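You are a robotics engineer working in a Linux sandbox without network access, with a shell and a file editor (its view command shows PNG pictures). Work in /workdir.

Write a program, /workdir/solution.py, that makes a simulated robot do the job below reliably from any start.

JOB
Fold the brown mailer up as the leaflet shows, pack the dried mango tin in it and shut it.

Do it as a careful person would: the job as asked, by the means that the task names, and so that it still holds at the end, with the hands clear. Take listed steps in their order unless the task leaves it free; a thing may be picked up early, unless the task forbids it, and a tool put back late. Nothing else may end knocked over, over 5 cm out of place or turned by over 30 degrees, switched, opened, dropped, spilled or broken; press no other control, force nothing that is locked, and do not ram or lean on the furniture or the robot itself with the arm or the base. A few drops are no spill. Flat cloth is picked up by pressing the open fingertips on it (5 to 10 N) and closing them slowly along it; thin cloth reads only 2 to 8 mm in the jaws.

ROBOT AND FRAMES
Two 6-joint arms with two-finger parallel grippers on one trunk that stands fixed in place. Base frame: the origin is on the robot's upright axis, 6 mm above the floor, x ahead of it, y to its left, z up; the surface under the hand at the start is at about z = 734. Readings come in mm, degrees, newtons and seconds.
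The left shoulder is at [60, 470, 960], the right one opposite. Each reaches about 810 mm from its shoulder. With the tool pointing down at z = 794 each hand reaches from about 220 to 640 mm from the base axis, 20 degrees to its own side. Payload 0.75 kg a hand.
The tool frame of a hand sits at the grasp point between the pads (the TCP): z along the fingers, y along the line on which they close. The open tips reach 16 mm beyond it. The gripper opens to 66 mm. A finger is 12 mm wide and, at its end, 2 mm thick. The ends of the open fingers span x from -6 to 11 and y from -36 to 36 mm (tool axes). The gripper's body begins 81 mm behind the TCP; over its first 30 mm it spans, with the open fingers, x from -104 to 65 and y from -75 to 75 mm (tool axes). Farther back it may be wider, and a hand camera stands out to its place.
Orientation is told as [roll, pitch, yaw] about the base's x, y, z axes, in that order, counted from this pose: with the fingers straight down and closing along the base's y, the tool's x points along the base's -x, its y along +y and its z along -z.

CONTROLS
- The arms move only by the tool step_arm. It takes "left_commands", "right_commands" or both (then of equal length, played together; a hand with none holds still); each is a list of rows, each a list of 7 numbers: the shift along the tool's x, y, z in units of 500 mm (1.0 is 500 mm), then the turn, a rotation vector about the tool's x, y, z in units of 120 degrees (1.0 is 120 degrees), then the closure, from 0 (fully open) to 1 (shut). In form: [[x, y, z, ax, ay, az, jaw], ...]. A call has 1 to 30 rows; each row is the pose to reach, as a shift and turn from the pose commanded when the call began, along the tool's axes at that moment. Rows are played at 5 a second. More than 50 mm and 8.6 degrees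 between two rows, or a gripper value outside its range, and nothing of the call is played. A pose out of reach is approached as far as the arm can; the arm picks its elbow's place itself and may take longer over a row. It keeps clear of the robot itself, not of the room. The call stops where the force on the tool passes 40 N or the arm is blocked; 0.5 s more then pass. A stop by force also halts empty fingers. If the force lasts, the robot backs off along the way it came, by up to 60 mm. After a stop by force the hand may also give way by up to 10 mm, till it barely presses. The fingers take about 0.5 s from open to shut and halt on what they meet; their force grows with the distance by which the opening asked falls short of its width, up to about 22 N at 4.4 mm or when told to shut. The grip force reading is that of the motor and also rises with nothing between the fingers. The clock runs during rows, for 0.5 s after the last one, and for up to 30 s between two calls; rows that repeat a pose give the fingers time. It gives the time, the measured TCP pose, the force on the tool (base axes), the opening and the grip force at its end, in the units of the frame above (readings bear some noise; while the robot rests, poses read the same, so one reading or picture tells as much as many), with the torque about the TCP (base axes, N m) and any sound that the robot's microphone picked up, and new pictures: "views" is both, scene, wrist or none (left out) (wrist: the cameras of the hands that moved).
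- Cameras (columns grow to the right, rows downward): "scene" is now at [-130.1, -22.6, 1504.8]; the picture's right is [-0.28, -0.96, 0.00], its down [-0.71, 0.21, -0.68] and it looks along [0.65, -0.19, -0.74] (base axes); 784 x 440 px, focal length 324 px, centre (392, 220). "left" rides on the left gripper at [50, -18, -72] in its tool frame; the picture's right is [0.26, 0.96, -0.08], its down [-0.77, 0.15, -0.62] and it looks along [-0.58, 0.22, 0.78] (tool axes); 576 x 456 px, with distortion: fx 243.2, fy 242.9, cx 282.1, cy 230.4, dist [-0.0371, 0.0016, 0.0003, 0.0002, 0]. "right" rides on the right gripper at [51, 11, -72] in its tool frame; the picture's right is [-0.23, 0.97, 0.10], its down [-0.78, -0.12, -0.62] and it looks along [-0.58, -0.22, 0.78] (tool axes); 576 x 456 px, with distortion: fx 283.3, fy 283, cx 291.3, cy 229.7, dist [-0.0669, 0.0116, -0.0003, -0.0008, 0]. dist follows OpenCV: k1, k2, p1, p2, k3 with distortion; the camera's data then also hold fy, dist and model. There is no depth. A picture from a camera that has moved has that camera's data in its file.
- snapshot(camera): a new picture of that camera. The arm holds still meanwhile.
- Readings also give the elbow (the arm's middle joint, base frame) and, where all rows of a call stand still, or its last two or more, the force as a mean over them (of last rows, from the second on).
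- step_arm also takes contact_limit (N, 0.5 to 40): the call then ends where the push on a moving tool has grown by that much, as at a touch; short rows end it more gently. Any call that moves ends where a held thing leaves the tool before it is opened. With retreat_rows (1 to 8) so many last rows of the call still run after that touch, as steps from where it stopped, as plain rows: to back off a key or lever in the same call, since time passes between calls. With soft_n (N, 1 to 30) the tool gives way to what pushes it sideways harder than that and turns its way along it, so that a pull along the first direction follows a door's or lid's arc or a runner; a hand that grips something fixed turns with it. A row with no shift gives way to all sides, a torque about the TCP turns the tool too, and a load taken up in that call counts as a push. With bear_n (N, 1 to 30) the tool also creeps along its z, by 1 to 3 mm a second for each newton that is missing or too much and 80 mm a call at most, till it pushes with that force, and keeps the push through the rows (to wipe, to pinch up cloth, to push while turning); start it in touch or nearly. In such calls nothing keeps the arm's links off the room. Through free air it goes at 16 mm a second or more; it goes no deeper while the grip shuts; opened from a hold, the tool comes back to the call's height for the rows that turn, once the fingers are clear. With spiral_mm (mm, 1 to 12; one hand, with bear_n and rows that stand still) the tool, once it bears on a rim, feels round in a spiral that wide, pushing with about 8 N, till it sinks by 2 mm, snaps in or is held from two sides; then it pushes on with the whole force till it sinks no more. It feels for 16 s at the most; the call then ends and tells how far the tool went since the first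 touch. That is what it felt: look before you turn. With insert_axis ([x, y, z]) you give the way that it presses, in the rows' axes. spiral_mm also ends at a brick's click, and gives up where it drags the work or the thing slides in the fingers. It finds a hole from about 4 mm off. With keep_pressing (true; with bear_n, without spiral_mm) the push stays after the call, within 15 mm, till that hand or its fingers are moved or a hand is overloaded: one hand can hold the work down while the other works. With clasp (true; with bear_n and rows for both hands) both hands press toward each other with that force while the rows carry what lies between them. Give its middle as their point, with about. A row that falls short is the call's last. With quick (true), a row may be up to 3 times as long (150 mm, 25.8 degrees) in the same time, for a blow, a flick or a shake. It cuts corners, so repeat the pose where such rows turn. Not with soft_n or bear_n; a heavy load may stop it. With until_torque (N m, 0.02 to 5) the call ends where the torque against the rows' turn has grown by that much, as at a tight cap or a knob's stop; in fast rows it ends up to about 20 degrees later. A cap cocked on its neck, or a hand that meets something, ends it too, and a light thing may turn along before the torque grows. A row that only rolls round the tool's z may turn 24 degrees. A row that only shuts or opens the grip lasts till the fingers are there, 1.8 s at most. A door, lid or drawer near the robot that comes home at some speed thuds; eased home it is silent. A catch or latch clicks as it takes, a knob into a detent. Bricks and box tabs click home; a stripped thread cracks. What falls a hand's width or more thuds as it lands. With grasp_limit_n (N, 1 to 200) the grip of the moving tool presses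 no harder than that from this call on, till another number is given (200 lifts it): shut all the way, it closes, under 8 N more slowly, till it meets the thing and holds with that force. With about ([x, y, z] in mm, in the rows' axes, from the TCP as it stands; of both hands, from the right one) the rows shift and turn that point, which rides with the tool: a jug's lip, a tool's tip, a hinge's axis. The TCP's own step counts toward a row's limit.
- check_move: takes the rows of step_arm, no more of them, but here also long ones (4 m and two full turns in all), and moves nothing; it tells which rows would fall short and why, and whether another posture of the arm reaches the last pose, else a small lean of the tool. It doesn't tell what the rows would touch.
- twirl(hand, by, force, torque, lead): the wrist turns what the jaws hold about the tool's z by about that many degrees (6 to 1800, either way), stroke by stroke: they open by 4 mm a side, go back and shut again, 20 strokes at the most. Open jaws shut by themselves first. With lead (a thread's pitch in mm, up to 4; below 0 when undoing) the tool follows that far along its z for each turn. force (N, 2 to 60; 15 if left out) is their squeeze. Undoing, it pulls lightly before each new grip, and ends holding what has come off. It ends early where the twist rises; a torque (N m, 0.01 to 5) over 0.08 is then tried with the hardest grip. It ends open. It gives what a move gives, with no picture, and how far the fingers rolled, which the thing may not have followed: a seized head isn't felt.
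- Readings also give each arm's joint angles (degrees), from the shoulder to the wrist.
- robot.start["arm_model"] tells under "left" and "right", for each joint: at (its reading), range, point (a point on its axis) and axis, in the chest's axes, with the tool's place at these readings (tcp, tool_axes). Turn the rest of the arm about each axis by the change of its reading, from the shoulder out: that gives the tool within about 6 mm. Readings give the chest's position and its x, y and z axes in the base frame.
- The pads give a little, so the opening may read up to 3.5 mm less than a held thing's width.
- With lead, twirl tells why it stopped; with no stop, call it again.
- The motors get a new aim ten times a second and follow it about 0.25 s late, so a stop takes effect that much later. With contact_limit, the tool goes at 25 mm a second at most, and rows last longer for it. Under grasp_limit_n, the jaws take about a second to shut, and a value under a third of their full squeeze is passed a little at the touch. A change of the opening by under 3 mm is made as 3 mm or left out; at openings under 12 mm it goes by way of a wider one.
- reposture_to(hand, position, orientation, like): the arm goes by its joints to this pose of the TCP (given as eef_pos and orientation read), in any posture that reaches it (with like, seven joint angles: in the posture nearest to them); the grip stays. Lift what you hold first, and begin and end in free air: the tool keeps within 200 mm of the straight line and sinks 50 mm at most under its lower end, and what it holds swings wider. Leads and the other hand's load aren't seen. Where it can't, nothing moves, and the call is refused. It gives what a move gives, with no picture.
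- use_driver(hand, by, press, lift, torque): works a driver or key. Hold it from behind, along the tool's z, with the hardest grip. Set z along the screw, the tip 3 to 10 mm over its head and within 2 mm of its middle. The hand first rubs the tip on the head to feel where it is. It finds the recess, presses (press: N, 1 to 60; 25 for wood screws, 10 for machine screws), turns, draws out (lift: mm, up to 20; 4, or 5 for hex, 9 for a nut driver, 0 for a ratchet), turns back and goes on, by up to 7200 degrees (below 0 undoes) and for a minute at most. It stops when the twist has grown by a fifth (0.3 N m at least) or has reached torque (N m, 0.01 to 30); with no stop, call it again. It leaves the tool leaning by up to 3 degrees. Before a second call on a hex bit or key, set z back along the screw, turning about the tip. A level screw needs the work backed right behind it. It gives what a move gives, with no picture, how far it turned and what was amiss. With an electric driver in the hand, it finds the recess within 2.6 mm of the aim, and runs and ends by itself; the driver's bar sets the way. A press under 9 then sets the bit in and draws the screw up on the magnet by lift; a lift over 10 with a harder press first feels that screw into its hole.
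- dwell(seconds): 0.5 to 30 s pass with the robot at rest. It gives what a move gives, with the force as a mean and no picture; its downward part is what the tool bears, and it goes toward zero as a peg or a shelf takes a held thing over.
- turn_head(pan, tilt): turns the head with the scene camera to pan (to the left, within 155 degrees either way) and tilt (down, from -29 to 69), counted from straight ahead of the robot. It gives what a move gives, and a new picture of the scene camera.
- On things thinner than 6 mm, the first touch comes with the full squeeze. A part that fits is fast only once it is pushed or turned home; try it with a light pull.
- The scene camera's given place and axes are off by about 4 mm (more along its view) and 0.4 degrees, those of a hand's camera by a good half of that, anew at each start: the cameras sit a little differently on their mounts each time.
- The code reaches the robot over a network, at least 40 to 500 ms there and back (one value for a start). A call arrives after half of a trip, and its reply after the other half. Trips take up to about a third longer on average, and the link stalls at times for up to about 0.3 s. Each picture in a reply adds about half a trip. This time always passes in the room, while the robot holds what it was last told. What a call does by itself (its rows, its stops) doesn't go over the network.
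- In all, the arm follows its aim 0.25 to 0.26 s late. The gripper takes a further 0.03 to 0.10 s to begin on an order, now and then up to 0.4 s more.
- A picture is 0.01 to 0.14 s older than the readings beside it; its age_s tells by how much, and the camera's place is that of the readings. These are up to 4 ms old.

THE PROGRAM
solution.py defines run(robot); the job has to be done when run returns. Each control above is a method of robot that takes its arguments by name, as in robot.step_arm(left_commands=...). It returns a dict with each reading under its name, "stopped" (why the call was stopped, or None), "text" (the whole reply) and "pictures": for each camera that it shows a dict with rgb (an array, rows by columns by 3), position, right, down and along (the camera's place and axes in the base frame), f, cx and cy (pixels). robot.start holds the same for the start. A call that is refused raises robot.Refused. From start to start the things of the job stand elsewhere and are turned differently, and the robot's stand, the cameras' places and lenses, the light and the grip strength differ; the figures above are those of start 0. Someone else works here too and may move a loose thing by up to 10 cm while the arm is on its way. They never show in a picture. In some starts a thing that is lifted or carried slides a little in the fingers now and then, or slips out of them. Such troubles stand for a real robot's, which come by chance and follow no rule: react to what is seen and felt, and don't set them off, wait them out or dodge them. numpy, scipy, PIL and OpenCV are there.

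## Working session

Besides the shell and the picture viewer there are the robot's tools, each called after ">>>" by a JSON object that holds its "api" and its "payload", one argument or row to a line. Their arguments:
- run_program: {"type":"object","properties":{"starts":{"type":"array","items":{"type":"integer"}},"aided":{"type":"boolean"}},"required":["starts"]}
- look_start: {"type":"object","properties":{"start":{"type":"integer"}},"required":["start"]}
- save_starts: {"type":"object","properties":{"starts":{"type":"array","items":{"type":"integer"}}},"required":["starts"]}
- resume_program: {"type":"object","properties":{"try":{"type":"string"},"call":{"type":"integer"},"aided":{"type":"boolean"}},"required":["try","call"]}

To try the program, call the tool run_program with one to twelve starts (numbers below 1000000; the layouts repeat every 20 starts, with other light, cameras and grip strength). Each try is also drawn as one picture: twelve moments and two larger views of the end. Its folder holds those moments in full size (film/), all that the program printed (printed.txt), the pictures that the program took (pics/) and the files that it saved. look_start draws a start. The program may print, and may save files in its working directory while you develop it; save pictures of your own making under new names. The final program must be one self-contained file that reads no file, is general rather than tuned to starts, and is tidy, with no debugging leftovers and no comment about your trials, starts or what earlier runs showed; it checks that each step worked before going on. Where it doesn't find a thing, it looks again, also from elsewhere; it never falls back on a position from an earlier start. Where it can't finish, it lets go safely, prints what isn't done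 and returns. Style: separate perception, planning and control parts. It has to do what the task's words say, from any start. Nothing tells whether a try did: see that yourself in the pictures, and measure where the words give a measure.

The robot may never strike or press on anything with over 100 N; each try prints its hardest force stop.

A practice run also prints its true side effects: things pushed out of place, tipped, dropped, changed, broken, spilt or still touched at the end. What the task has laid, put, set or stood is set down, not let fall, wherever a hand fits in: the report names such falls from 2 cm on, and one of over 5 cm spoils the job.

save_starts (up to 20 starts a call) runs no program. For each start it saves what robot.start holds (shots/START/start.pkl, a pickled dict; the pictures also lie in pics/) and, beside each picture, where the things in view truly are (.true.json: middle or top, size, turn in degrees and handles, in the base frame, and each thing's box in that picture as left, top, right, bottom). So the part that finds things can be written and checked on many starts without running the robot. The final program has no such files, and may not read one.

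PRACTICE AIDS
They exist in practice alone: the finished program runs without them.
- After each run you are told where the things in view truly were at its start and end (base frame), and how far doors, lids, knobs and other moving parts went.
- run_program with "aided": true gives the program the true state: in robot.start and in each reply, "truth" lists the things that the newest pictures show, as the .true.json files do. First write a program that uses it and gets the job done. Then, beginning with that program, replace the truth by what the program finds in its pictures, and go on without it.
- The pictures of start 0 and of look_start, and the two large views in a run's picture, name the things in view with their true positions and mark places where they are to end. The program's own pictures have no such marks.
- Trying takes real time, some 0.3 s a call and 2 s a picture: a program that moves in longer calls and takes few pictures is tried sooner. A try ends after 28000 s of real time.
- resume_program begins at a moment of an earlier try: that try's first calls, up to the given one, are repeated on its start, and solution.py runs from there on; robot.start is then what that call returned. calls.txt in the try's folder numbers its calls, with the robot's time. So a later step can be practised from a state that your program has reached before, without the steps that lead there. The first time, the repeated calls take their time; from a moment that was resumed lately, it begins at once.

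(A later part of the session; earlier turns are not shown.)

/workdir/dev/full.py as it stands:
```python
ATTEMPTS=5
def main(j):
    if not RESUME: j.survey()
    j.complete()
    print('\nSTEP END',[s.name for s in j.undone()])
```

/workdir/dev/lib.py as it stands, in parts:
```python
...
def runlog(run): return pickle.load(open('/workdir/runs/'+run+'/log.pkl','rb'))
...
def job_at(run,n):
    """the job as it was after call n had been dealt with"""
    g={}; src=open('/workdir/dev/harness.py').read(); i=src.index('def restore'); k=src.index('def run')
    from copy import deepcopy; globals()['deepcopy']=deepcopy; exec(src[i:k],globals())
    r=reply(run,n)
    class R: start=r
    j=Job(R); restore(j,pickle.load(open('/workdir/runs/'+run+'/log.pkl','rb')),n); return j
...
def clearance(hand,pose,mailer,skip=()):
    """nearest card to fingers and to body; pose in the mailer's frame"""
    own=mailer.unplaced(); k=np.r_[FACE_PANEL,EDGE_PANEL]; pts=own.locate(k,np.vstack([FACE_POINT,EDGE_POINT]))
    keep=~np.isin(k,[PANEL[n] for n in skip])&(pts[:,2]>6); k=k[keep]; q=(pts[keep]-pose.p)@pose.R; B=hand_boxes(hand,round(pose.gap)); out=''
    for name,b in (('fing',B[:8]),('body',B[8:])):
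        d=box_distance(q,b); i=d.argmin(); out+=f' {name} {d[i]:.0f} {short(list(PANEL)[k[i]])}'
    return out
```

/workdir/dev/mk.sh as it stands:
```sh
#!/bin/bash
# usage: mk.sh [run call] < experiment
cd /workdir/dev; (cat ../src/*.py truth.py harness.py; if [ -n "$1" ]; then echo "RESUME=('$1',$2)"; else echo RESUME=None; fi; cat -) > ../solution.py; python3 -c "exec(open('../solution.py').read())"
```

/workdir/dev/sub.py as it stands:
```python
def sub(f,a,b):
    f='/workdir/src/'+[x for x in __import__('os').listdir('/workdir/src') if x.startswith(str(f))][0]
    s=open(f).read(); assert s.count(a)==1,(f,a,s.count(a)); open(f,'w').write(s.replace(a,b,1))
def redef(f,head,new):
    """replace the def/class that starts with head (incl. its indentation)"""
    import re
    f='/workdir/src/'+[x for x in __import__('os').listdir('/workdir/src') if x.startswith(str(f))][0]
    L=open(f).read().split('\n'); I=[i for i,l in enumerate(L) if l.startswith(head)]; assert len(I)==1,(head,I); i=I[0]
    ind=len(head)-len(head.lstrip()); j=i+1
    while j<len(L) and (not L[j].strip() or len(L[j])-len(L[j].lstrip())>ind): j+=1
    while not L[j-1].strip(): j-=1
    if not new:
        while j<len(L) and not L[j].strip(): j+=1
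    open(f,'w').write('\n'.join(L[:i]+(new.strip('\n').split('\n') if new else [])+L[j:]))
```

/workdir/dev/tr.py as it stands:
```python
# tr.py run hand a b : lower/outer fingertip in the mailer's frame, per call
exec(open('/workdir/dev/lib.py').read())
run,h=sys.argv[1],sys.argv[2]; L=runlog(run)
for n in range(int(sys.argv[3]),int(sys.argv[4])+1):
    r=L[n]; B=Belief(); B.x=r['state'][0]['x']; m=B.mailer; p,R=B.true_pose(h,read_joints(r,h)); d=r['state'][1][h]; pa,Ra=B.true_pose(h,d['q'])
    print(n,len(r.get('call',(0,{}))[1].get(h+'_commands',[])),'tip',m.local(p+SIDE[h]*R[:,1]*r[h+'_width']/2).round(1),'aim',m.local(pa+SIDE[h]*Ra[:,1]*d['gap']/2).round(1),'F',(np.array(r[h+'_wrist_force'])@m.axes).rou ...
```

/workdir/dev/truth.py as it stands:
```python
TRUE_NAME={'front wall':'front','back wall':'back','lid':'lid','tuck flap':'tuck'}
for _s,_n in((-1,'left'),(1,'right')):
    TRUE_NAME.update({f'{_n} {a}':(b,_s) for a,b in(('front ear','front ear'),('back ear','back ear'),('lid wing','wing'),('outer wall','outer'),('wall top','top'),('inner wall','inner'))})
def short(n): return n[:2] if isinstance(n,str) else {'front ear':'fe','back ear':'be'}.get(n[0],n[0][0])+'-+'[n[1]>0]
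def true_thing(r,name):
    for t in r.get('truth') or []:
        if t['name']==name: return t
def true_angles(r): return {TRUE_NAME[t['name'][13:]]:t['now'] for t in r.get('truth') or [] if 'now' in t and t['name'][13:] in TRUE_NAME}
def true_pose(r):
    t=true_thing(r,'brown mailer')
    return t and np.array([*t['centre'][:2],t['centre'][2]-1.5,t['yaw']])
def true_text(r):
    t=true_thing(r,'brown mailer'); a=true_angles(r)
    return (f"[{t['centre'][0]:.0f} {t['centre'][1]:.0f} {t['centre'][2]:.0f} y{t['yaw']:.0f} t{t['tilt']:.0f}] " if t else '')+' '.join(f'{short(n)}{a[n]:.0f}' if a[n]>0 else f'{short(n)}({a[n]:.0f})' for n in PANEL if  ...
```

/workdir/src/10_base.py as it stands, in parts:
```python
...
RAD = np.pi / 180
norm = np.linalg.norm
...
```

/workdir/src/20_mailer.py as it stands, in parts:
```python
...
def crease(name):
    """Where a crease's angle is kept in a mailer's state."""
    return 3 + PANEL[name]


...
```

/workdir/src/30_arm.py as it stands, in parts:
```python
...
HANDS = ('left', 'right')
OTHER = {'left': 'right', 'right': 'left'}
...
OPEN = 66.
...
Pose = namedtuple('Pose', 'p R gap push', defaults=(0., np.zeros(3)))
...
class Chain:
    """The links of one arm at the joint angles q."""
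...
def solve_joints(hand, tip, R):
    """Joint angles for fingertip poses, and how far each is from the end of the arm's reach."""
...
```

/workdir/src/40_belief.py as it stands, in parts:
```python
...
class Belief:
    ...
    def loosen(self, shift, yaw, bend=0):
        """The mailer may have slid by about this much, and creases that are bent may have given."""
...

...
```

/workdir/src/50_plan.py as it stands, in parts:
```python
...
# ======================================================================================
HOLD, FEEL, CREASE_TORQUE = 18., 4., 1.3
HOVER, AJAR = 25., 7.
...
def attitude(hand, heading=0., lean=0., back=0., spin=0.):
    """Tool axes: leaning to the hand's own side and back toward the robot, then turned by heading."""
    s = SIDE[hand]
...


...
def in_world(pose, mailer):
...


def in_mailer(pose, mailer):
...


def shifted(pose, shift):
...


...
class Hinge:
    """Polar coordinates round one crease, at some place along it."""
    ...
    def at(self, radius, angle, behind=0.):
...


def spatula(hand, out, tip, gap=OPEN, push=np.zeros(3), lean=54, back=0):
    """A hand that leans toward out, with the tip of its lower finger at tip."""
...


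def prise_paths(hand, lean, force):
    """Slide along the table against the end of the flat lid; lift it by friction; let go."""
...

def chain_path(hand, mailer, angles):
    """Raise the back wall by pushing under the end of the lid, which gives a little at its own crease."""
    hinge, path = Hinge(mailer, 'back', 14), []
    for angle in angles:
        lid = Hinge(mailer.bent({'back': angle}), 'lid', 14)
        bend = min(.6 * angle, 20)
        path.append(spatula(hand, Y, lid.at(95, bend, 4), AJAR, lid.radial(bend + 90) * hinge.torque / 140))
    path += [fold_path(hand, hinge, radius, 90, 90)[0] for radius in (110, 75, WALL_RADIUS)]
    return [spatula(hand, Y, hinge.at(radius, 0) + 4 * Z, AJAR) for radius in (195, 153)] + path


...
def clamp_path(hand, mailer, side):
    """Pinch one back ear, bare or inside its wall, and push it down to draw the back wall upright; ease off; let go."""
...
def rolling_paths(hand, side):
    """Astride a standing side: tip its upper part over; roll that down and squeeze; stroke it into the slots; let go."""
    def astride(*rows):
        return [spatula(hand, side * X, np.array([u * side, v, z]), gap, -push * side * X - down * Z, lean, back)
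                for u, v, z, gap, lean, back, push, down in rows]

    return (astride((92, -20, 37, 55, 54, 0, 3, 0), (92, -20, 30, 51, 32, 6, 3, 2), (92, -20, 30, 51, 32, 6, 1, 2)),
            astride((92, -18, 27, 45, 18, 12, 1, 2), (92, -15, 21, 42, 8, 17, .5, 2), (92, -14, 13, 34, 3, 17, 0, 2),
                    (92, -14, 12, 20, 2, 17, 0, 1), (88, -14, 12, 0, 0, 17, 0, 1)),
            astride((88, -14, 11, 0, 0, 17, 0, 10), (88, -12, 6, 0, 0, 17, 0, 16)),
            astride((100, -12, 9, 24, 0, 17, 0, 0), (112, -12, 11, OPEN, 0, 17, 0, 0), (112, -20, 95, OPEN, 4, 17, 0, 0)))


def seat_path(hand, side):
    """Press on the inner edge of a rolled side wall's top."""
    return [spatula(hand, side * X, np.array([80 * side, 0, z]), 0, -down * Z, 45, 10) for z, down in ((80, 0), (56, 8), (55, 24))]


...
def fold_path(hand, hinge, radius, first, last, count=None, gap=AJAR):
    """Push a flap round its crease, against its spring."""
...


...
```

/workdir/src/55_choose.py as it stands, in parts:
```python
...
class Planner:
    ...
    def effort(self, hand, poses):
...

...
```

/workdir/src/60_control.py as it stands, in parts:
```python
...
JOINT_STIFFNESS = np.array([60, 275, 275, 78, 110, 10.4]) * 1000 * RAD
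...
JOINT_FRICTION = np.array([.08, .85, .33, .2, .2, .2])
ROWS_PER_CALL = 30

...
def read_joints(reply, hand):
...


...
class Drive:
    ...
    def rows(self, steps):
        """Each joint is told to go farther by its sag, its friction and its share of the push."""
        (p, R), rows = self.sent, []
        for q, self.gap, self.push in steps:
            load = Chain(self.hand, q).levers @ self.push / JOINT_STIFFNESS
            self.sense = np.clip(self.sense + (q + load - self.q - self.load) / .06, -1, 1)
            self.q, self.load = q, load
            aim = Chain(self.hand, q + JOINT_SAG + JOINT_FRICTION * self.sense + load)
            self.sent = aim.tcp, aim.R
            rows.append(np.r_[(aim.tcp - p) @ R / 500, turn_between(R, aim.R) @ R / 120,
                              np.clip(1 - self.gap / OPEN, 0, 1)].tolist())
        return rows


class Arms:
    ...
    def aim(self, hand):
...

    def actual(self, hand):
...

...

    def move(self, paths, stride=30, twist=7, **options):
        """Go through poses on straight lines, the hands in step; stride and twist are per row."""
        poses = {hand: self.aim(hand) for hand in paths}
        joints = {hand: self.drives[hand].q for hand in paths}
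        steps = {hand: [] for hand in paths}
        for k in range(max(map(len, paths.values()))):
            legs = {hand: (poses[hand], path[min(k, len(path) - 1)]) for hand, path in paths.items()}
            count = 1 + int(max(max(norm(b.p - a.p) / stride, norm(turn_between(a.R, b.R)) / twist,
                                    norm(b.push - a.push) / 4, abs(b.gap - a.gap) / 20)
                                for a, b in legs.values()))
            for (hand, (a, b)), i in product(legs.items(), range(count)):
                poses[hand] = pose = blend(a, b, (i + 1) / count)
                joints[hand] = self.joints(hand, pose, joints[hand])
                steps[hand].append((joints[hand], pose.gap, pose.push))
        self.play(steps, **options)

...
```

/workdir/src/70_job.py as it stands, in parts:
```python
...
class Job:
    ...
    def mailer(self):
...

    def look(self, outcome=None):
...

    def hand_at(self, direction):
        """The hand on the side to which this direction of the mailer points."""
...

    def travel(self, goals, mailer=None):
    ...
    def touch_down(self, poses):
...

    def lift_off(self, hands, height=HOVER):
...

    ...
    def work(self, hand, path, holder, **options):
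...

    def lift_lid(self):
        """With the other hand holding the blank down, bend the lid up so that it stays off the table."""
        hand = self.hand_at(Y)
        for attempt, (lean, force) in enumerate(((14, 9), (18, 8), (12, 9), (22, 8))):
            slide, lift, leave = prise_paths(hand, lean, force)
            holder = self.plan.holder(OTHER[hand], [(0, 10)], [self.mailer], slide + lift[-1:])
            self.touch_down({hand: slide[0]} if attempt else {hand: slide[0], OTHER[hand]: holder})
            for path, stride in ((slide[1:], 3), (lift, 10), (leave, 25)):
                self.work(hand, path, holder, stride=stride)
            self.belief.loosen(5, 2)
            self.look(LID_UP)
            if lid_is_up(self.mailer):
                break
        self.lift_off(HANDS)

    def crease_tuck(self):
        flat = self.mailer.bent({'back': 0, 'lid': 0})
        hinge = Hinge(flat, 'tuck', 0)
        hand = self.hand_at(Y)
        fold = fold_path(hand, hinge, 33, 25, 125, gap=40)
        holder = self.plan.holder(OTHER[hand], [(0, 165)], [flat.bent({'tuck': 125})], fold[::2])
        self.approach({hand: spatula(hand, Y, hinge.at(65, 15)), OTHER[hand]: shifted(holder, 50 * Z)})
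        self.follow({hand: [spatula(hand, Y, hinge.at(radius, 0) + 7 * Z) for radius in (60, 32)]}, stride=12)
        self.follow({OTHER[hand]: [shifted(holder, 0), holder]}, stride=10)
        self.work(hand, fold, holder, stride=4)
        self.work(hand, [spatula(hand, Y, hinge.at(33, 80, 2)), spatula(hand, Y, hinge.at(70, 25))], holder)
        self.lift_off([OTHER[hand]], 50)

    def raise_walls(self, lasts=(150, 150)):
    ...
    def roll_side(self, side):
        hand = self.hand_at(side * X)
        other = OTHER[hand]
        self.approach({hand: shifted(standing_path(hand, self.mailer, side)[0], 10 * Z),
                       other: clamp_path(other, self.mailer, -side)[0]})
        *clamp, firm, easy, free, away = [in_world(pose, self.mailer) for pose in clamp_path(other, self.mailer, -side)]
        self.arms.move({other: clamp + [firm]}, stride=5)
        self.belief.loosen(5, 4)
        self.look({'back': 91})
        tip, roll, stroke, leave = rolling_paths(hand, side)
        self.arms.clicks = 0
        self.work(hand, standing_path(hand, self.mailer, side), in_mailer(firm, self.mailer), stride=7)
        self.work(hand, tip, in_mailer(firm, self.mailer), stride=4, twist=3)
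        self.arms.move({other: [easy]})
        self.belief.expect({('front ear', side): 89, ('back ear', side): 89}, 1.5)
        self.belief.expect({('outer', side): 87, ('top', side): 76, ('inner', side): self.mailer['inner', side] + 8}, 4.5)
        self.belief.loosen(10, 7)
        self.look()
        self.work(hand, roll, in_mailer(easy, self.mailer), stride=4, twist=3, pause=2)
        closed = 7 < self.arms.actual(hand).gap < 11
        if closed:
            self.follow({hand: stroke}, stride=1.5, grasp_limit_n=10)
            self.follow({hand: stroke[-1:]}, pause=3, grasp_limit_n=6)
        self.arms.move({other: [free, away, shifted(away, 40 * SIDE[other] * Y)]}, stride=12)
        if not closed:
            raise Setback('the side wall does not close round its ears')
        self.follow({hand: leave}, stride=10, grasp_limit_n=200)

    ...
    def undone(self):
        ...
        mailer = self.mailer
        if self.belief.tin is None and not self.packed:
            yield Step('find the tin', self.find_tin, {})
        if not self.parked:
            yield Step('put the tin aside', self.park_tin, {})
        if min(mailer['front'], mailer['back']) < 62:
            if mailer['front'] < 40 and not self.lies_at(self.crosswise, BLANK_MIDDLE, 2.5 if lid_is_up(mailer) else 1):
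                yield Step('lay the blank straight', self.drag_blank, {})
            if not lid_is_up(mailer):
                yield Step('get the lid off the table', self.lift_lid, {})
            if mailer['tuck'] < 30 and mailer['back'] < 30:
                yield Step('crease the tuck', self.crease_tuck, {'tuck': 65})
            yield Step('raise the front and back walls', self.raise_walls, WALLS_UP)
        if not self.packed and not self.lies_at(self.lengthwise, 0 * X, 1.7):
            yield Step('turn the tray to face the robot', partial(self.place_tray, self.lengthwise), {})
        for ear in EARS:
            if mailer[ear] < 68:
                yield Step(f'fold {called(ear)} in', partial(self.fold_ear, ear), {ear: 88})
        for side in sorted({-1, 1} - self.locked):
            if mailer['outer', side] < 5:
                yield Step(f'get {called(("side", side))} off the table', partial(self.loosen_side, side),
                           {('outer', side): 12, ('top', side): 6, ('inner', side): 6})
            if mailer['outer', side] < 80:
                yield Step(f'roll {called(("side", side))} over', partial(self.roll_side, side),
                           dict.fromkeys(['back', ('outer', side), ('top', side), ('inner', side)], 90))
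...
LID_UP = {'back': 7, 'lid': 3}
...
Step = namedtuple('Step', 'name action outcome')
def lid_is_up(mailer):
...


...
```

```bash
cd /workdir && cat > dev/t21.py <<'E'
exec(open('/workdir/dev/lib.py').read())
j=job_at('087_start0',160); m=j.mailer
print(j.lengthwise.state[:4])
for lean,back,spin,v in ((45,10,0,0),(45,20,0,0),(45,25,0,-5),(40,30,0,0),(45,10,45,0),(45,10,70,0),(40,15,70,0),(35,10,70,0),(45,10,90,0),(45,0,70,0)):
  o=''
  for z in (80,55):
    p=Pose(np.array([-80,v,z]),attitude('left',90,lean,back,spin),0)
    w=in_world(p,m); o+=clearance('left',p,m,[('top',-1),('inner',-1),('outer',-1),('front ear',-1),('back ear',-1)])
  print(lean,back,spin,v,o,solve_joints('left',w.p,w.R)[0].round(),round(j.plan.effort('left',[w])))
print('rolling')
for path in rolling_paths('left',-1):
  for p in path: print(p.p.round(),clearance('left',p,m,[('top',-1),('inner',-1),('outer',-1),('front ear',-1),('back ear',-1)]))
print('clamp')
for p in clamp_path('left',m,-1): print(p.p.round(),clearance('left',p,m,[('top',-1),('inner',-1),('outer',-1),('front ear',-1),('back ear',-1)]))
E
python3 dev/t21.py
```

```text
[370.     0.   736.35 -90.  ]
45 10 0 0  fing 50 w- body 45 w- fing 42 fr body 29 w- [ 43.  29. 118. 112.  23. -55.] 0
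45 20 0 0  fing 48 fr body 62 w- fing 36 fr body 46 w- [ 48.  28. 122. 154.  20. -92.] 22
45 25 0 -5  fing 42 fr body 73 w- fing 29 fr body 56 fr [  52.   28.  124.  176.   23. -111.] 247
40 30 0 0  fing 43 fr body 67 fr fing 28 fr body 49 fr [  55.   28.  123. -157.   20. -135.] 39
45 10 45 0  fing 44 w- body 42 tu fing 34 fr body 31 tu [ 44.  29. 118. 111.  22. -99.] 0
45 10 70 0  fing 47 fr body 41 w- fing 35 fr body 32 tu [  44.   29.  118.  112.   22. -125.] 0
40 15 70 0  fing 46 fr body 46 tu fing 31 fr body 34 tu [  48.   27.  118.  119.   13. -129.] 26
35 10 70 0  fing 48 fr body 32 tu fing 35 fr body 20 tu [ 47.  28. 113.  68.  15. -80.] 11
45 10 90 0  fing 48 fr body 40 w- fing 39 fr body 26 w- [  44.   29.  118.  112.   22. -145.] 0
45 0 70 0  fing 42 w- body 25 w- fing 36 w- body 16 tu [  39.   31.  112.   85.   32. -102.] 0
rolling
[-76. -20.  59.]  fing 30 fr body 22 w-
[-70. -20.  44.]  fing 27 fr body 5 w-
[-70. -20.  44.]  fing 27 fr body 5 w-
[-71. -18.  34.]  fing 19 fr body 14 w-
[-71. -15.  24.]  fing 11 fr body 15 tu
[-75. -14.  14.]  fing 4 fr body 15 tu
[-82. -14.  12.]  fing 3 fr body 16 tu
[-88. -14.  12.]  fing 3 fr body 17 tu
[-88. -14.  11.]  fing 3 fr body 17 tu
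[-88. -12.   6.]  fing 3 fr body 16 li
[-88. -12.   9.]  fing 4 fr body 16 tu
[-79. -12.  11.]  fing 5 fr body 14 tu
[-79. -20.  97.]  fing 51 fr body 29 tu
clamp
[-88.  25.  73.]  fing 31 w- body 12 tu
[-88.  25.  23.]  fing 27 ba body 10 tu
[-88.  25.  23.]  fing 26 ba body 10 tu
[-88.  25.  23.]  fing 26 ba body 10 tu
[-88.  25.  23.]  fing 26 ba body 10 tu
[-88.  25.  20.]  fing 26 ba body 9 fr
[-88.  25.  20.]  fing 27 fr body 9 fr
[-88.  25.  78.]  fing 32 w- body 16 tu
```

```bash
cd /workdir && for s in 0 2 3 4 8 9; do grep -v '^ *$' runs/087_start$s/printed.txt | awk '/STEP.*get the lid/{if(!d)p=1} /STEP.*crease/{p=0;d=1} p' | cut -c1-150; done;  python3 dev/tr.py 087_start8 left 41 74 | cut -c1-150
```

```text
STEP #24 64s get the lid off the table
#26 69s look q0.91 [393 -39 737 y12]  | [399 -35 735 y12 t0] 
#32 85s look q0.90 [393 -51 737 y11]  | [399 -47 735 y12 t0] 
#34 92s look q0.89 [393 -51 737 y11]  | [399 -47 735 y12 t0] 
#40 107s look q0.91 [389 -61 737 y11]  | [395 -57 735 y11 t0] 
#42 114s look q0.90 [389 -61 737 y11]  | [395 -57 735 y11 t0] 
#48 129s look q0.81 [385 -70 737 y10] ba7 li2 | [391 -66 735 y10 t0] ba6 li4
#51 139s look q0.79 [386 -71 737 y10] ba7 li3 | [393 -67 735 y10 t0] ba6 li4
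  => [393 -67 735 y10 t0] ba6 li4 
STEP #30 71s get the lid off the table
#32 75s look q0.89 [413 64 751 y-177]  | [415 66 751 y-177 t0] 
#38 89s look q0.88 [413 74 750 y-178] li5 | [415 76 751 y-178 t0] li5
#40 95s look q0.86 [413 74 750 y-178] li5 | [415 76 751 y-178 t0] li5
#46 108s look q0.79 [408 80 750 y-178] ba6 li6 | [410 83 751 y-178 t0] ba5 li6
#49 116s look q0.83 [408 81 750 y-178] ba5 li6 | [411 83 751 y-178 t0] ba5 li6
  => [411 83 751 y-178 t0] ba5 li6 
STEP #22 65s get the lid off the table
#24 71s look q0.89 [406 -51 740 y4]  | [407 -50 740 y4 t0] 
#30 88s look q0.90 [406 -61 739 y4]  | [408 -59 740 y4 t0] 
#32 95s look q0.91 [406 -61 739 y4]  | [408 -59 740 y4 t0] 
#38 111s look q0.78 [401 -68 739 y4] ba4 li6 | [402 -66 740 y4 t0] ba3 li8
#41 121s look q0.76 [402 -67 739 y4] ba3 li7 | [403 -66 740 y4 t0] ba3 li8
  => [403 -66 740 y4 t0] ba3 li8 
STEP #30 70s get the lid off the table
#32 75s look q0.90 [417 -63 742 y-5]  | [415 -63 744 y-5 t0] 
#38 90s look q0.86 [417 -76 742 y-4] li3 | [415 -76 743 y-4 t0] li4
#40 96s look q0.89 [417 -76 742 y-4] li3 | [415 -76 743 y-4 t0] li4
#46 110s look q0.80 [410 -87 742 y-4] ba7 li4 | [408 -86 743 y-4 t0] ba6 li4
#49 119s look q0.79 [411 -86 742 y-4] ba7 li4 | [409 -87 743 y-4 t0] ba6 li4
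  => [409 -87 743 y-4 t0] ba6 li4 
STEP #40 120s get the lid off the table
#42 126s look q0.79 [328 -34 748 y-3]  | [327 -35 750 y-3 t0] 
#48 144s look q0.84 [325 -50 748 y-3]  | [325 -50 750 y-3 t0] 
#50 151s look q0.79 [325 -50 748 y-3]  | [325 -50 750 y-3 t0] 
#56 168s look q0.83 [319 -64 748 y-3]  | [319 -64 750 y-3 t0] 
#58 176s look q0.80 [319 -64 748 y-3]  | [319 -64 750 y-3 t0] 
#64 194s look q0.84 [313 -78 748 y-3] ba2 | [313 -79 750 y-3 t0] 
#66 201s look q0.82 [313 -78 748 y-3] ba2 | [313 -79 750 y-3 t0] 
#72 218s look q0.88 [308 -91 748 y-4] ba7 | [309 -92 750 y-3 t0] ba7
#75 228s look q0.70 [310 -91 748 y-3] ba7 | [310 -91 750 y-3 t0] ba7
  => [310 -91 750 y-3 t0] ba7 
STEP #24 57s get the lid off the table
#26 62s look q0.90 [423 83 729 y-180]  | [430 82 732 y-180 t0] 
#32 77s look q0.90 [423 102 729 y179]  | [430 101 732 y179 t0] 
#34 82s look q0.91 [423 102 729 y179]  | [430 101 732 y179 t0] 
#40 96s look q0.87 [418 117 729 y180] ba7 | [424 116 732 y179 t0] ba7
#43 104s look q0.83 [419 118 729 y180] ba7 | [427 117 732 y179 t0] ba7
  => [427 117 732 y179 t0] ba7 
41 12 tip [  1.9 274.9  25.4] aim [  0.  275.5  26.5] F [-4.  2.  1.] q5 35 [327 -35 750 y-3 t0] 
42 1 tip [  2.5 272.8  26.9] aim [ -0.  273.8  27.7] F [-4.  2.  1.] q5 35 [327 -35 750 y-3 t0] 
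43 4 tip [  0.4 274.6   1.4] aim [  0.  275.6  -2.6] F [-3.  3. 19.] q5 30 [328 -33 750 y-3 t0] 
44 6 tip [ -1.5 276.8   1.2] aim [  0.  275.5   1.5] F [ 2. -1.  8.] q5 31 [328 -34 750 y-3 t0] 
45 5 tip [  0.6 266.9   1.5] aim [  0.  261.5   0.5] F [-6. 19. 20.] q5 31 [327 -35 750 y-3 t0] 
46 26 tip [-10.3 192.1 135.6] aim [  0.  203.4 141.6] F [-5.  4. -0.] q5 54 [325 -50 750 y-3 t0] 
47 9 tip [  3.3 282.1  25. ] aim [ -0.  281.3  25.1] F [ 1. -1.  1.] q5 53 [325 -50 750 y-3 t0] 
48 1 tip [  6.9 297.8  23.5] aim [  4.3 297.7  24.1] F [ 1. -1.  3.] q5 53 [325 -50 750 y-3 t0] 
49 8 tip [  2.  275.   27.9] aim [  0.  275.5  26.5] F [ 0. -1. -4.] q5 33 [325 -50 750 y-3 t0] 
50 1 tip [  2.4 275.3  28. ] aim [ -0.3 275.3  26.7] F [ 0. -0. -3.] q5 33 [325 -50 750 y-3 t0] 
51 4 tip [  0.7 275.6   1.2] aim [ -0.  275.5  -2.4] F [-4.  5. 15.] q5 29 [325 -50 750 y-3 t0] 
52 2 tip [  0.5 275.8   1.7] aim [  0.  275.5   1.5] F [ 1. -1.  8.] q5 29 [325 -50 750 y-3 t0] 
53 6 tip [ -4.3 253.2   1.6] aim [  0.  261.5   0.5] F [-4.  6.  3.] q5 30 [319 -62 750 y-3 t0] 
54 26 tip [ -9.5 192.8 137.5] aim [  0.  203.4 141.6] F [-4.  4. -0.] q5 52 [319 -64 750 y-3 t0] 
55 9 tip [  0.6 281.7  24.7] aim [ -0.  281.3  25.1] F [ 1. -0.  2.] q5 51 [319 -64 750 y-3 t0] 
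56 1 tip [  4.7 295.7  24.6] aim [  4.  295.6  25.1] F [1. 0. 1.] q5 52 [319 -64 750 y-3 t0] 
57 11 tip [  1.5 275.5  26.6] aim [  0.  275.5  26.5] F [0. 0. 2.] q5 36 [319 -64 750 y-3 t0] 
58 1 tip [  0.6 275.   25.4] aim [ -0.3 275.6  26.6] F [-2.  1.  1.] q5 36 [319 -64 750 y-3 t0] 
59 4 tip [  0.3 275.    1.3] aim [ -0.  275.5  -2.4] F [-4.  3. 15.] q5 32 [319 -64 750 y-3 t0] 
60 2 tip [ -0.  275.5   1.3] aim [  0.  275.5   1.5] F [ 2. -2.  4.] q5 32 [319 -64 750 y-3 t0] 
61 6 tip [  0.5 258.6   1.6] aim [  0.  261.5   0.5] F [-3. 13. 12.] q5 33 [314 -74 750 y-3 t0] 
62 26 tip [-11.6 192.  136.1] aim [  0.  203.4 141.6] F [-5.  4. -0.] q5 57 [313 -79 750 y-3 t0] 
63 10 tip [  0.4 281.1  26.5] aim [ -0.  281.3  25.1] F [ 0. -1.  2.] q5 50 [313 -79 750 y-3 t0] 
64 1 tip [  5.1 294.4  26.5] aim [  5.5 295.6  25.2] F [ 1. -1.  2.] q5 51 [313 -79 750 y-3 t0] 
65 8 tip [  1.9 273.6  29.7] aim [  0.  275.5  26.5] F [ 0.  1. -4.] q5 31 [313 -79 750 y-3 t0] 
66 1 tip [  2.  274.5  29.7] aim [ -0.  275.9  26.6] F [ 1.  0. -3.] q5 31 [313 -79 750 y-3 t0] 
67 4 tip [  1.8 276.5   1.6] aim [ -0.  275.5  -2.7] F [-6.  8. 18.] q5 27 [313 -79 750 y-3 t0] 
68 2 tip [  1.3 276.7   2. ] aim [ -0.  275.5   1.5] F [ 0.  0. 13.] q5 28 [313 -79 750 y-3 t0] 
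69 6 tip [  3.7 269.2   1.4] aim [ -0.  261.5   0.5] F [-8. 22. 25.] q5 28 [309 -89 750 y-3 t0] 
70 26 tip [ -8.3 197.4 138.1] aim [  0.  203.4 141.6] F [-4.  6. -1.] q5 50 [309 -92 750 y-3 t0] ba31 li13 tu4
71 8 tip [  1.4 281.6  26.9] aim [ -0.  281.3  25.1] F [ 2. -0.  2.] q5 49 [309 -92 750 y-3 t0] ba7
72 1 tip [  3.2 293.8  26.8] aim [  2.  294.1  25. ] F [1. 0. 2.] q5 49 [309 -92 750 y-3 t0] ba7
73 6 tip [  4.3 293.5  51.7] aim [  2.  294.1  50. ] F [ 4. -1. -4.] q5 50 [310 -91 750 y-3 t0] ba7
74 12 tip [ -3.  265.3 176.1] aim [ -3.7 264.5 172.3] F [ 1. -1. -4.] q5 46 [310 -91 750 y-3 t0] ba7
```

```bash
cd /workdir && python3 dev/tr.py 087_start8 right 43 71 | cut -c1-120 | sed -n '1,6p;10,13p;18,21p;26,29p'; python3 - <<'E'
exec(open('/workdir/dev/lib.py').read())
L=runlog('087_start8')
for h in HANDS:
  for n in (52,53):
    q=read_joints(L[n],h); c=Chain(h,q); C=c.levers.T@(c.levers/JOINT_STIFFNESS[:,None])*RAD
    print(h,q,c.tip,c.R[:,2],L[n]['state'][1][h]['push'],L[n][h+'_torque'])
  print(C)
E
```

```text
43 4 tip [ 0.5 12.7  4.2] aim [ 0.1 10.  -0.2] F [-4. -6.  8.] q5 25 [328 -33 750 y-3 t0] 
44 6 tip [ 0.1 11.2  3.7] aim [ 0. 10.  4.] F [ 3.  6. 15.] q5 24 [328 -34 750 y-3 t0] 
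45 5 tip [-0.5 11.1  3.3] aim [ 0. 10.  4.] F [4. 0. 5.] q5 24 [327 -35 750 y-3 t0] 
46 26 tip [-3.3 11.6  3.2] aim [ 0. 10.  4.] F [2. 1. 8.] q5 24 [325 -50 750 y-3 t0] 
47 9 tip [-2.9 11.3  3.5] aim [ 0. 10.  4.] F [-2.  1. 20.] q5 24 [325 -50 750 y-3 t0] 
48 1 tip [-1.2 26.9  3.5] aim [ 1.7 25.5  4. ] F [-3.  0. 21.] q5 24 [325 -50 750 y-3 t0] 
52 0 tip [-1.3 26.9  3.6] aim [ 1.6 25.6  4.1] F [-1. -1. 22.] q5 24 [325 -50 750 y-3 t0] 
53 6 tip [-7.4 13.7  3.7] aim [ 0. 10.  4.] F [4. 3. 5.] q5 25 [319 -62 750 y-3 t0] 
54 26 tip [-7.5 11.7  4.1] aim [ 0. 10.  4.] F [-1. -1. 11.] q5 25 [319 -64 750 y-3 t0] 
55 9 tip [-7.9 12.1  3.9] aim [ 0. 10.  4.] F [-7. -5. 28.] q5 25 [319 -64 750 y-3 t0] 
60 0 tip [-2.4 26.4  3.7] aim [ 5.6 24.4  3.9] F [-6. -4. 25.] q5 25 [319 -64 750 y-3 t0] 
61 6 tip [-7.5 14.6  3.7] aim [ 0. 10.  4.] F [3. 6. 4.] q5 25 [314 -74 750 y-3 t0] 
62 26 tip [-8.7 11.2  3.8] aim [ 0. 10.  4.] F [0. 1. 9.] q5 25 [313 -79 750 y-3 t0] 
63 10 tip [-8.4 10.8  3.2] aim [ 0. 10.  4.] F [-5. -3. 22.] q5 25 [313 -79 750 y-3 t0] 
68 0 tip [-3.3 26.6  3.6] aim [ 4.9 25.1  3.9] F [-5. -0. 21.] q5 25 [313 -79 750 y-3 t0] 
69 6 tip [-7.2 14.6  3.4] aim [ 0. 10.  4.] F [3. 6. 4.] q5 26 [309 -89 750 y-3 t0] 
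70 26 tip [-7.5 12.2  4. ] aim [ 0. 10.  4.] F [-1. -0.  8.] q5 26 [309 -92 750 y-3 t0] ba31 li13 tu4
71 8 tip [-7.4 12.2  3.7] aim [ 0. 10.  4.] F [-6. -3. 23.] q5 26 [309 -92 750 y-3 t0] ba7
left [ 37.3  24.2 120.5  29.3  28.7   9.7] [333.56 195.37 757.  ] [-0.01 -0.29 -0.96] [-0. -0. -4.] [0.11, 0.09, -0.08]
left [ 40.5  25.5 117.9  28.   29.5  13.4] [327.57 173.13 756.9 ] [-0.02 -0.29 -0.96] [-0.4  -8.01 -3.96] [0.14, -0.06, 0.02]
[[ 2.38  0.81  0.49]
 [ 0.81  1.73 -0.46]
 [ 0.49 -0.46  0.75]]
right [ 49.3  38.2 105.7  80.6  24.5 -21.7] [324.51 -22.92 748.62] [ 0.    0.63 -0.78] [  0.   0. -18.] [0.28, 0.11, -0.05]
right [ 48.7  36.7 109.3  85.   24.8 -27.7] [317.74 -35.94 748.77] [ 0.    0.63 -0.77] [  0.2   4.  -18. ] [0.0, -0.02, 0.0]
[[ 3.84 -1.57  0.43]
 [-1.57  1.66  0.68]
 [ 0.43  0.68  1.23]]
```

```bash
cd /workdir && python3 - <<'E'
exec(open('/workdir/dev/lib.py').read())
j=job_at('087_start4',185)
class Rb:
    class Refused(Exception): pass
    def step_arm(s,**k):
        for h in HANDS:
            if h+'_commands' in k:
                r=np.array(k[h+'_commands'])*[500,500,500,120,120,120,1]; print(h,len(r),r[:3])
        raise Rb.Refused('x')
j.arms.robot=Rb()
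for h in HANDS: print(j.arms.drives[h].q,j.arms.drives[h].sense)
try: j.roll_side(1)
except Setback as e: print(e)
E
for s in 2 3; do grep -v '^ *$' runs/087_start$s/printed.txt | awk '/STEP.*roll the right/{if(!d)p=1} /=>/{if(p)d=1;p=0} p' | cut -c1-250; done; python3 dev/tr.py 087_start2 right 185 190 | cut -c1-200;  python3 dev/tr.py 087_start3 right 177 182 | cut -c1-200
```

```text
[ 28.52  12.49 104.98  38.93  56.81 -64.4 ] [-1. -1.  1.  1. -1. -1.]
[ 21.49   8.64 110.35  41.83  58.05 -70.08] [ 1. -1. -1. -1.  1. -1.]
left 17 [[  6.02   5.09  18.76  -0.88   4.89  -5.5    0.03]
 [  7.99   7.09  28.19  -2.96   8.41 -10.32   0.06]
 [  9.17   9.66  37.03  -5.68  11.46 -15.02   0.09]]
right 17 [[ 18.42  -5.29  13.33  -2.66  -0.01   8.26   0.08]
 [ 26.57  -9.51  15.35  -3.91  -1.09  14.45   0.16]
 [ 34.47 -13.68  17.05  -5.17  -2.21  20.65   0.24]]
a move was refused (x)
STEP #180 514s roll the right side over
#182 524s look q0.86 [367 1 750 y-89] fr90 ba90 li(-16) tu53 fe-90 be-90 o-90 t-90 i-90 fe+87 be+84 o+19 | [370 3 751 y-89 t0] fr90 ba88 li(-14) tu52 be-90 o-90 t-93 i-86 fe+88 o+19
#184 530s look q0.88 [367 1 750 y-89] fr90 ba90 li(-16) tu53 fe-90 be-90 o-90 t-90 i-90 fe+87 be+84 o+19 | [370 3 751 y-89 t0] fr90 ba88 li(-14) fe-90 be-90 o-90 t-93 i-88 fe+88 o+19
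#188 544s look q0.80 [366 1 750 y-89] fr90 ba90 li(-16) tu53 fe-90 be-90 o-90 t-90 i-90 fe+89 be+89 o+88 t+76 i+9 | [369 3 751 y-90 t0] fr90 ba88 fe-90 be-90 o-90 t-93 i-87 fe+90 o+89 t+84 i+11
Trying to roll the right side over: the side wall does not close round its ears.
#194 561s look q0.86 [367 8 750 y-90] fr90 ba89 li(-14) tu53 fe-90 be-90 o-90 t-90 i-90 fe+89 be+89 o+51 t+47 i+47 | [369 10 751 y-90 t0] tu52 fe-90 be-90 o-90 t-92 i-87 fe+88 be+85 o+51 t+54 i+39
STEP #172 607s roll the right side over
#174 618s look q0.80 [370 4 740 y-89] fr90 ba90 li(-12) tu50 fe-90 be-90 o-90 t-90 i-90 fe+90 be+86 o+18 | [371 6 740 y-90 t0] fr90 ba89 li(-11) tu50 be-90 o-90 t-93 i-86 fe+90 o+18
#176 625s look q0.84 [370 7 740 y-89] fr90 ba90 li(-12) tu50 fe-90 be-90 o-90 t-90 i-90 fe+90 be+85 o+18 | [371 8 740 y-89 t0] fr90 ba89 li(-11) fe-90 be-90 o-90 t-93 i-87 fe+90 o+18
#180 641s look q0.74 [371 6 740 y-90] fr90 ba90 li(-12) tu50 fe-90 be-90 o-90 t-90 i-90 fe+89 be+89 o+89 t+75 i+9 | [372 7 741 y-90 t0] fr90 ba89 fe-90 be-90 o-90 t-93 i-87 fe+90 o+90 t+82 i+10
Trying to roll the right side over: the side wall does not close round its ears.
#186 661s look q0.82 [374 14 740 y-91] fr90 ba89 li(-11) tu50 fe-90 be-90 o-90 t-90 i-90 fe+88 be+89 o+52 t+67 i+46 | [375 15 740 y-91 t0] tu50 fe-90 be-90 o-90 t-92 i-88 fe+89 be+86 o+52 t+54 i+62
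185 28 tip [ 93.1 -21.1  72.3] aim [ 95.1 -20.   71.4] F [ 4. -4.  2.] q5 45 [369 3 751 y-89 t0] ba88 fe-90 be-90 o-90 t-93 i-87 fe+90 be+90 o+90 t+6 i+4
186 15 tip [ 92.6 -19.7  29. ] aim [ 92. -20.  30.] F [1. 1. 4.] q5 24 [369 4 751 y-89 t0] fr90 ba88 fe-90 be-90 o-90 t-93 i-87 fe+90 be+89 o+89 t+80 i+12
187 0 tip [ 93.7 -20.1  27.9] aim [ 92. -20.  30.] F [ 3. -3.  4.] q5 25 [369 3 751 y-90 t0] fr90 ba88 fe-90 be-90 o-90 t-93 i-87 fe+90 be+89 o+89 t+83 i+11
188 1 tip [ 93.5 -18.4  27.7] aim [ 91.8 -18.4  29.7] F [ 3. -3.  3.] q5 25 [369 3 751 y-90 t0] fr90 ba88 fe-90 be-90 o-90 t-93 i-87 fe+90 o+89 t+84 i+11
189 19 tip [ 90.6 -13.7  17. ] aim [ 88. -14.  12.] F [ 3. -4.  6.] q5 42 [371 3 751 y-89 t0] fr90 ba88 fe-90 be-90 o-90 t-93 i-88 fe+89 o+89 t+96 i+65
190 0 tip [ 90.7 -13.6  17. ] aim [ 88. -14.  12.] F [ 4. -3.  7.] q5 42 [371 3 751 y-89 t0] fr90 ba88 fe-90 be-90 o-90 t-92 i-87 fe+89 o+89 t+93 i+68
177 28 tip [ 92.2 -21.   71.3] aim [ 95.1 -20.   71.4] F [ 5. -3.  2.] q5 44 [371 8 740 y-89 t0] ba89 fe-90 be-90 o-90 t-93 i-87 fe+90 be+90 o+90 t+6 i+4
178 15 tip [ 92.8 -19.5  28.8] aim [ 92. -20.  30.] F [0. 0. 3.] q5 23 [371 8 740 y-90 t0] fr90 ba89 fe-90 be-90 o-90 t-93 i-87 fe+90 be+90 o+89 t+81 i+12
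179 0 tip [ 92.8 -19.7  28.1] aim [ 92. -20.  30.] F [ 1. -0.  4.] q5 23 [372 7 741 y-90 t0] fr90 ba89 fe-90 be-90 o-90 t-93 i-87 fe+90 be+90 o+90 t+82 i+10
180 1 tip [ 93.  -19.1  27.6] aim [ 92.1 -19.4  29.5] F [0. 0. 3.] q5 23 [372 7 741 y-90 t0] fr90 ba89 fe-90 be-90 o-90 t-93 i-87 fe+90 o+90 t+82 i+10
181 19 tip [ 91.  -13.1  16.3] aim [ 88. -14.  12.] F [ 2. -2.  5.] q5 42 [374 8 741 y-89 t0] fr90 ba89 fe-90 be-90 o-90 t-93 i-87 fe+89 o+89 t+95 i+66
182 0 tip [ 86.8 -11.3  16.3] aim [ 88. -14.  12.] F [-1.  0.  9.] q5 43 [377 12 741 y-90 t0] fr90 ba89 fe-90 be-90 o-90 t-92 i-88 fe+90 o+90 t+70 i+110
```

```bash
cd /workdir && python3 - <<'E'
exec(open('/workdir/dev/sub.py').read())
redef('50','def seat_path','''def seat_path(hand, side):
    """Press on the inner edge of a rolled side wall's top with the back of a finger; its tip could wedge in the crease."""
    return [spatula(hand, side * X, np.array([72 * side, 0, z]), 0, -down * Z, 45, 10) for z, down in ((78, 0), (52, 8), (50, 27))]
''')
sub('60','''            self.q, self.load = q, load
''','''            self.sense *= norm(self.push) < FIRM_PUSH
            self.q, self.load = q, load
''')
sub('60','"""Each joint is told to go farther by its sag, its friction and its share of the push."""','"""Each joint is told to go farther by its sag, its share of the push and, unless it bears firmly, its friction."""')
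sub('60','ROWS_PER_CALL = 30','FIRM_PUSH = 17.5\nROWS_PER_CALL, ROW_TURN = 30, 5.6')
sub('60','twist=7,','twist=ROW_TURN,')
sub('60','/ 6.5,','/ ROW_TURN,')
sub('50','HOLD, FEEL, CREASE_TORQUE = 18.,','HOLD, FEEL, CREASE_TORQUE = 20.,')
redef('70','    def lift_lid','''    def lift_lid(self):
        """With the other hand holding the blank down, prise the flat lid up so that it stays off the table."""
        hand = self.hand_at(Y)
        for attempt, (lean, force) in enumerate(((18, 8), (22, 8), (14, 9), (20, 10))):
            slide, lift, leave = prise_paths(hand, lean, force)
            if attempt:
                self.touch_down({hand: slide[0]})
                holder = in_mailer(self.arms.aim(OTHER[hand]), self.mailer)
            else:
                holder = self.plan.holder(OTHER[hand], [(0, 10)], [self.mailer], slide + lift[-1:])
                self.touch_down({hand: slide[0], OTHER[hand]: holder})
            for path, stride in ((slide[1:], 3), (lift, 10), (leave, 25)):
                self.work(hand, path, holder, stride=stride)
            self.belief.loosen(5, 2)
            self.look(LID_UP)
            if lid_is_up(self.mailer):
                break
        self.lift_off(HANDS)

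    def bend_lid(self):
        hand = self.hand_at(Y)
        path = bending_path(hand, self.mailer)
        holder = self.plan.holder(OTHER[hand], [(0, 10)], [self.mailer], path)
        self.travel({hand: in_world(shifted(path[0], 12 * Z), self.mailer)})
        self.touch_down({OTHER[hand]: holder})
        self.work(hand, path, holder, stride=6)
        self.lift_off([OTHER[hand]])
''')
sub('50','''def chain_path(''','''def bending_path(hand, mailer):
    """Reach under the creased tuck and bend the lid farther up."""
    hinge = Hinge(mailer, 'back', 0)
    path = [spatula(hand, Y, hinge.at(radius, 0) + 3 * Z) for radius in (215, 156)]
    return path + fold_path(hand, hinge, 148, 10, 38, gap=OPEN) + [spatula(hand, Y, hinge.at(radius, 7)) for radius in (150, 225)]


def chain_path(''')
sub('70','''            if not lid_is_up(mailer):
                yield Step('get the lid off the table', self.lift_lid, {})
            if mailer['tuck'] < 30 and mailer['back'] < 30:
                yield Step('crease the tuck', self.crease_tuck, {'tuck': 65})
''','''            if mailer['tuck'] < 30 and mailer['back'] < 30:
                if not lid_is_up(mailer):
                    yield Step('get the lid off the table', self.lift_lid, {})
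                yield Step('crease the tuck', self.crease_tuck, {'tuck': 65})
            elif not lid_is_up(mailer):
                yield Step('bend the lid up', self.bend_lid, LID_UP)
''')
sub('70','''        self.work(hand, roll, in_mailer(easy, self.mailer), stride=4, twist=3, pause=2)
        closed = 7 < self.arms.actual(hand).gap < 11
''','''        for path in (roll, rock, rock):
            self.work(hand, path, in_mailer(easy, self.mailer), stride=4, twist=3, pause=2)
            if closed := 7 < self.arms.actual(hand).gap < 11:
                break
''')
sub('70','tip, roll, stroke, leave = rolling_paths','tip, roll, rock, stroke, leave = rolling_paths')
sub('50','''            astride((88, -14, 11, 0, 0, 17, 0, 10),''','''            astride((88, -14, 13, 0, 9, 17, 0, 0), (88, -14, 12, 0, 0, 17, 0, 1)),
            astride((88, -14, 11, 0, 0, 17, 0, 10),''')
sub('50','''    """Astride a standing side: tip its upper part over; roll that down and squeeze; stroke it into the slots; let go."""''',
'''    """Astride a standing side: tip its upper part over; roll that down and squeeze; rock it, should its tabs
    catch on the floor; stroke them into the slots; let go."""''')
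E
dev/mk.sh < dev/full.py
```

```text
(no output)
```

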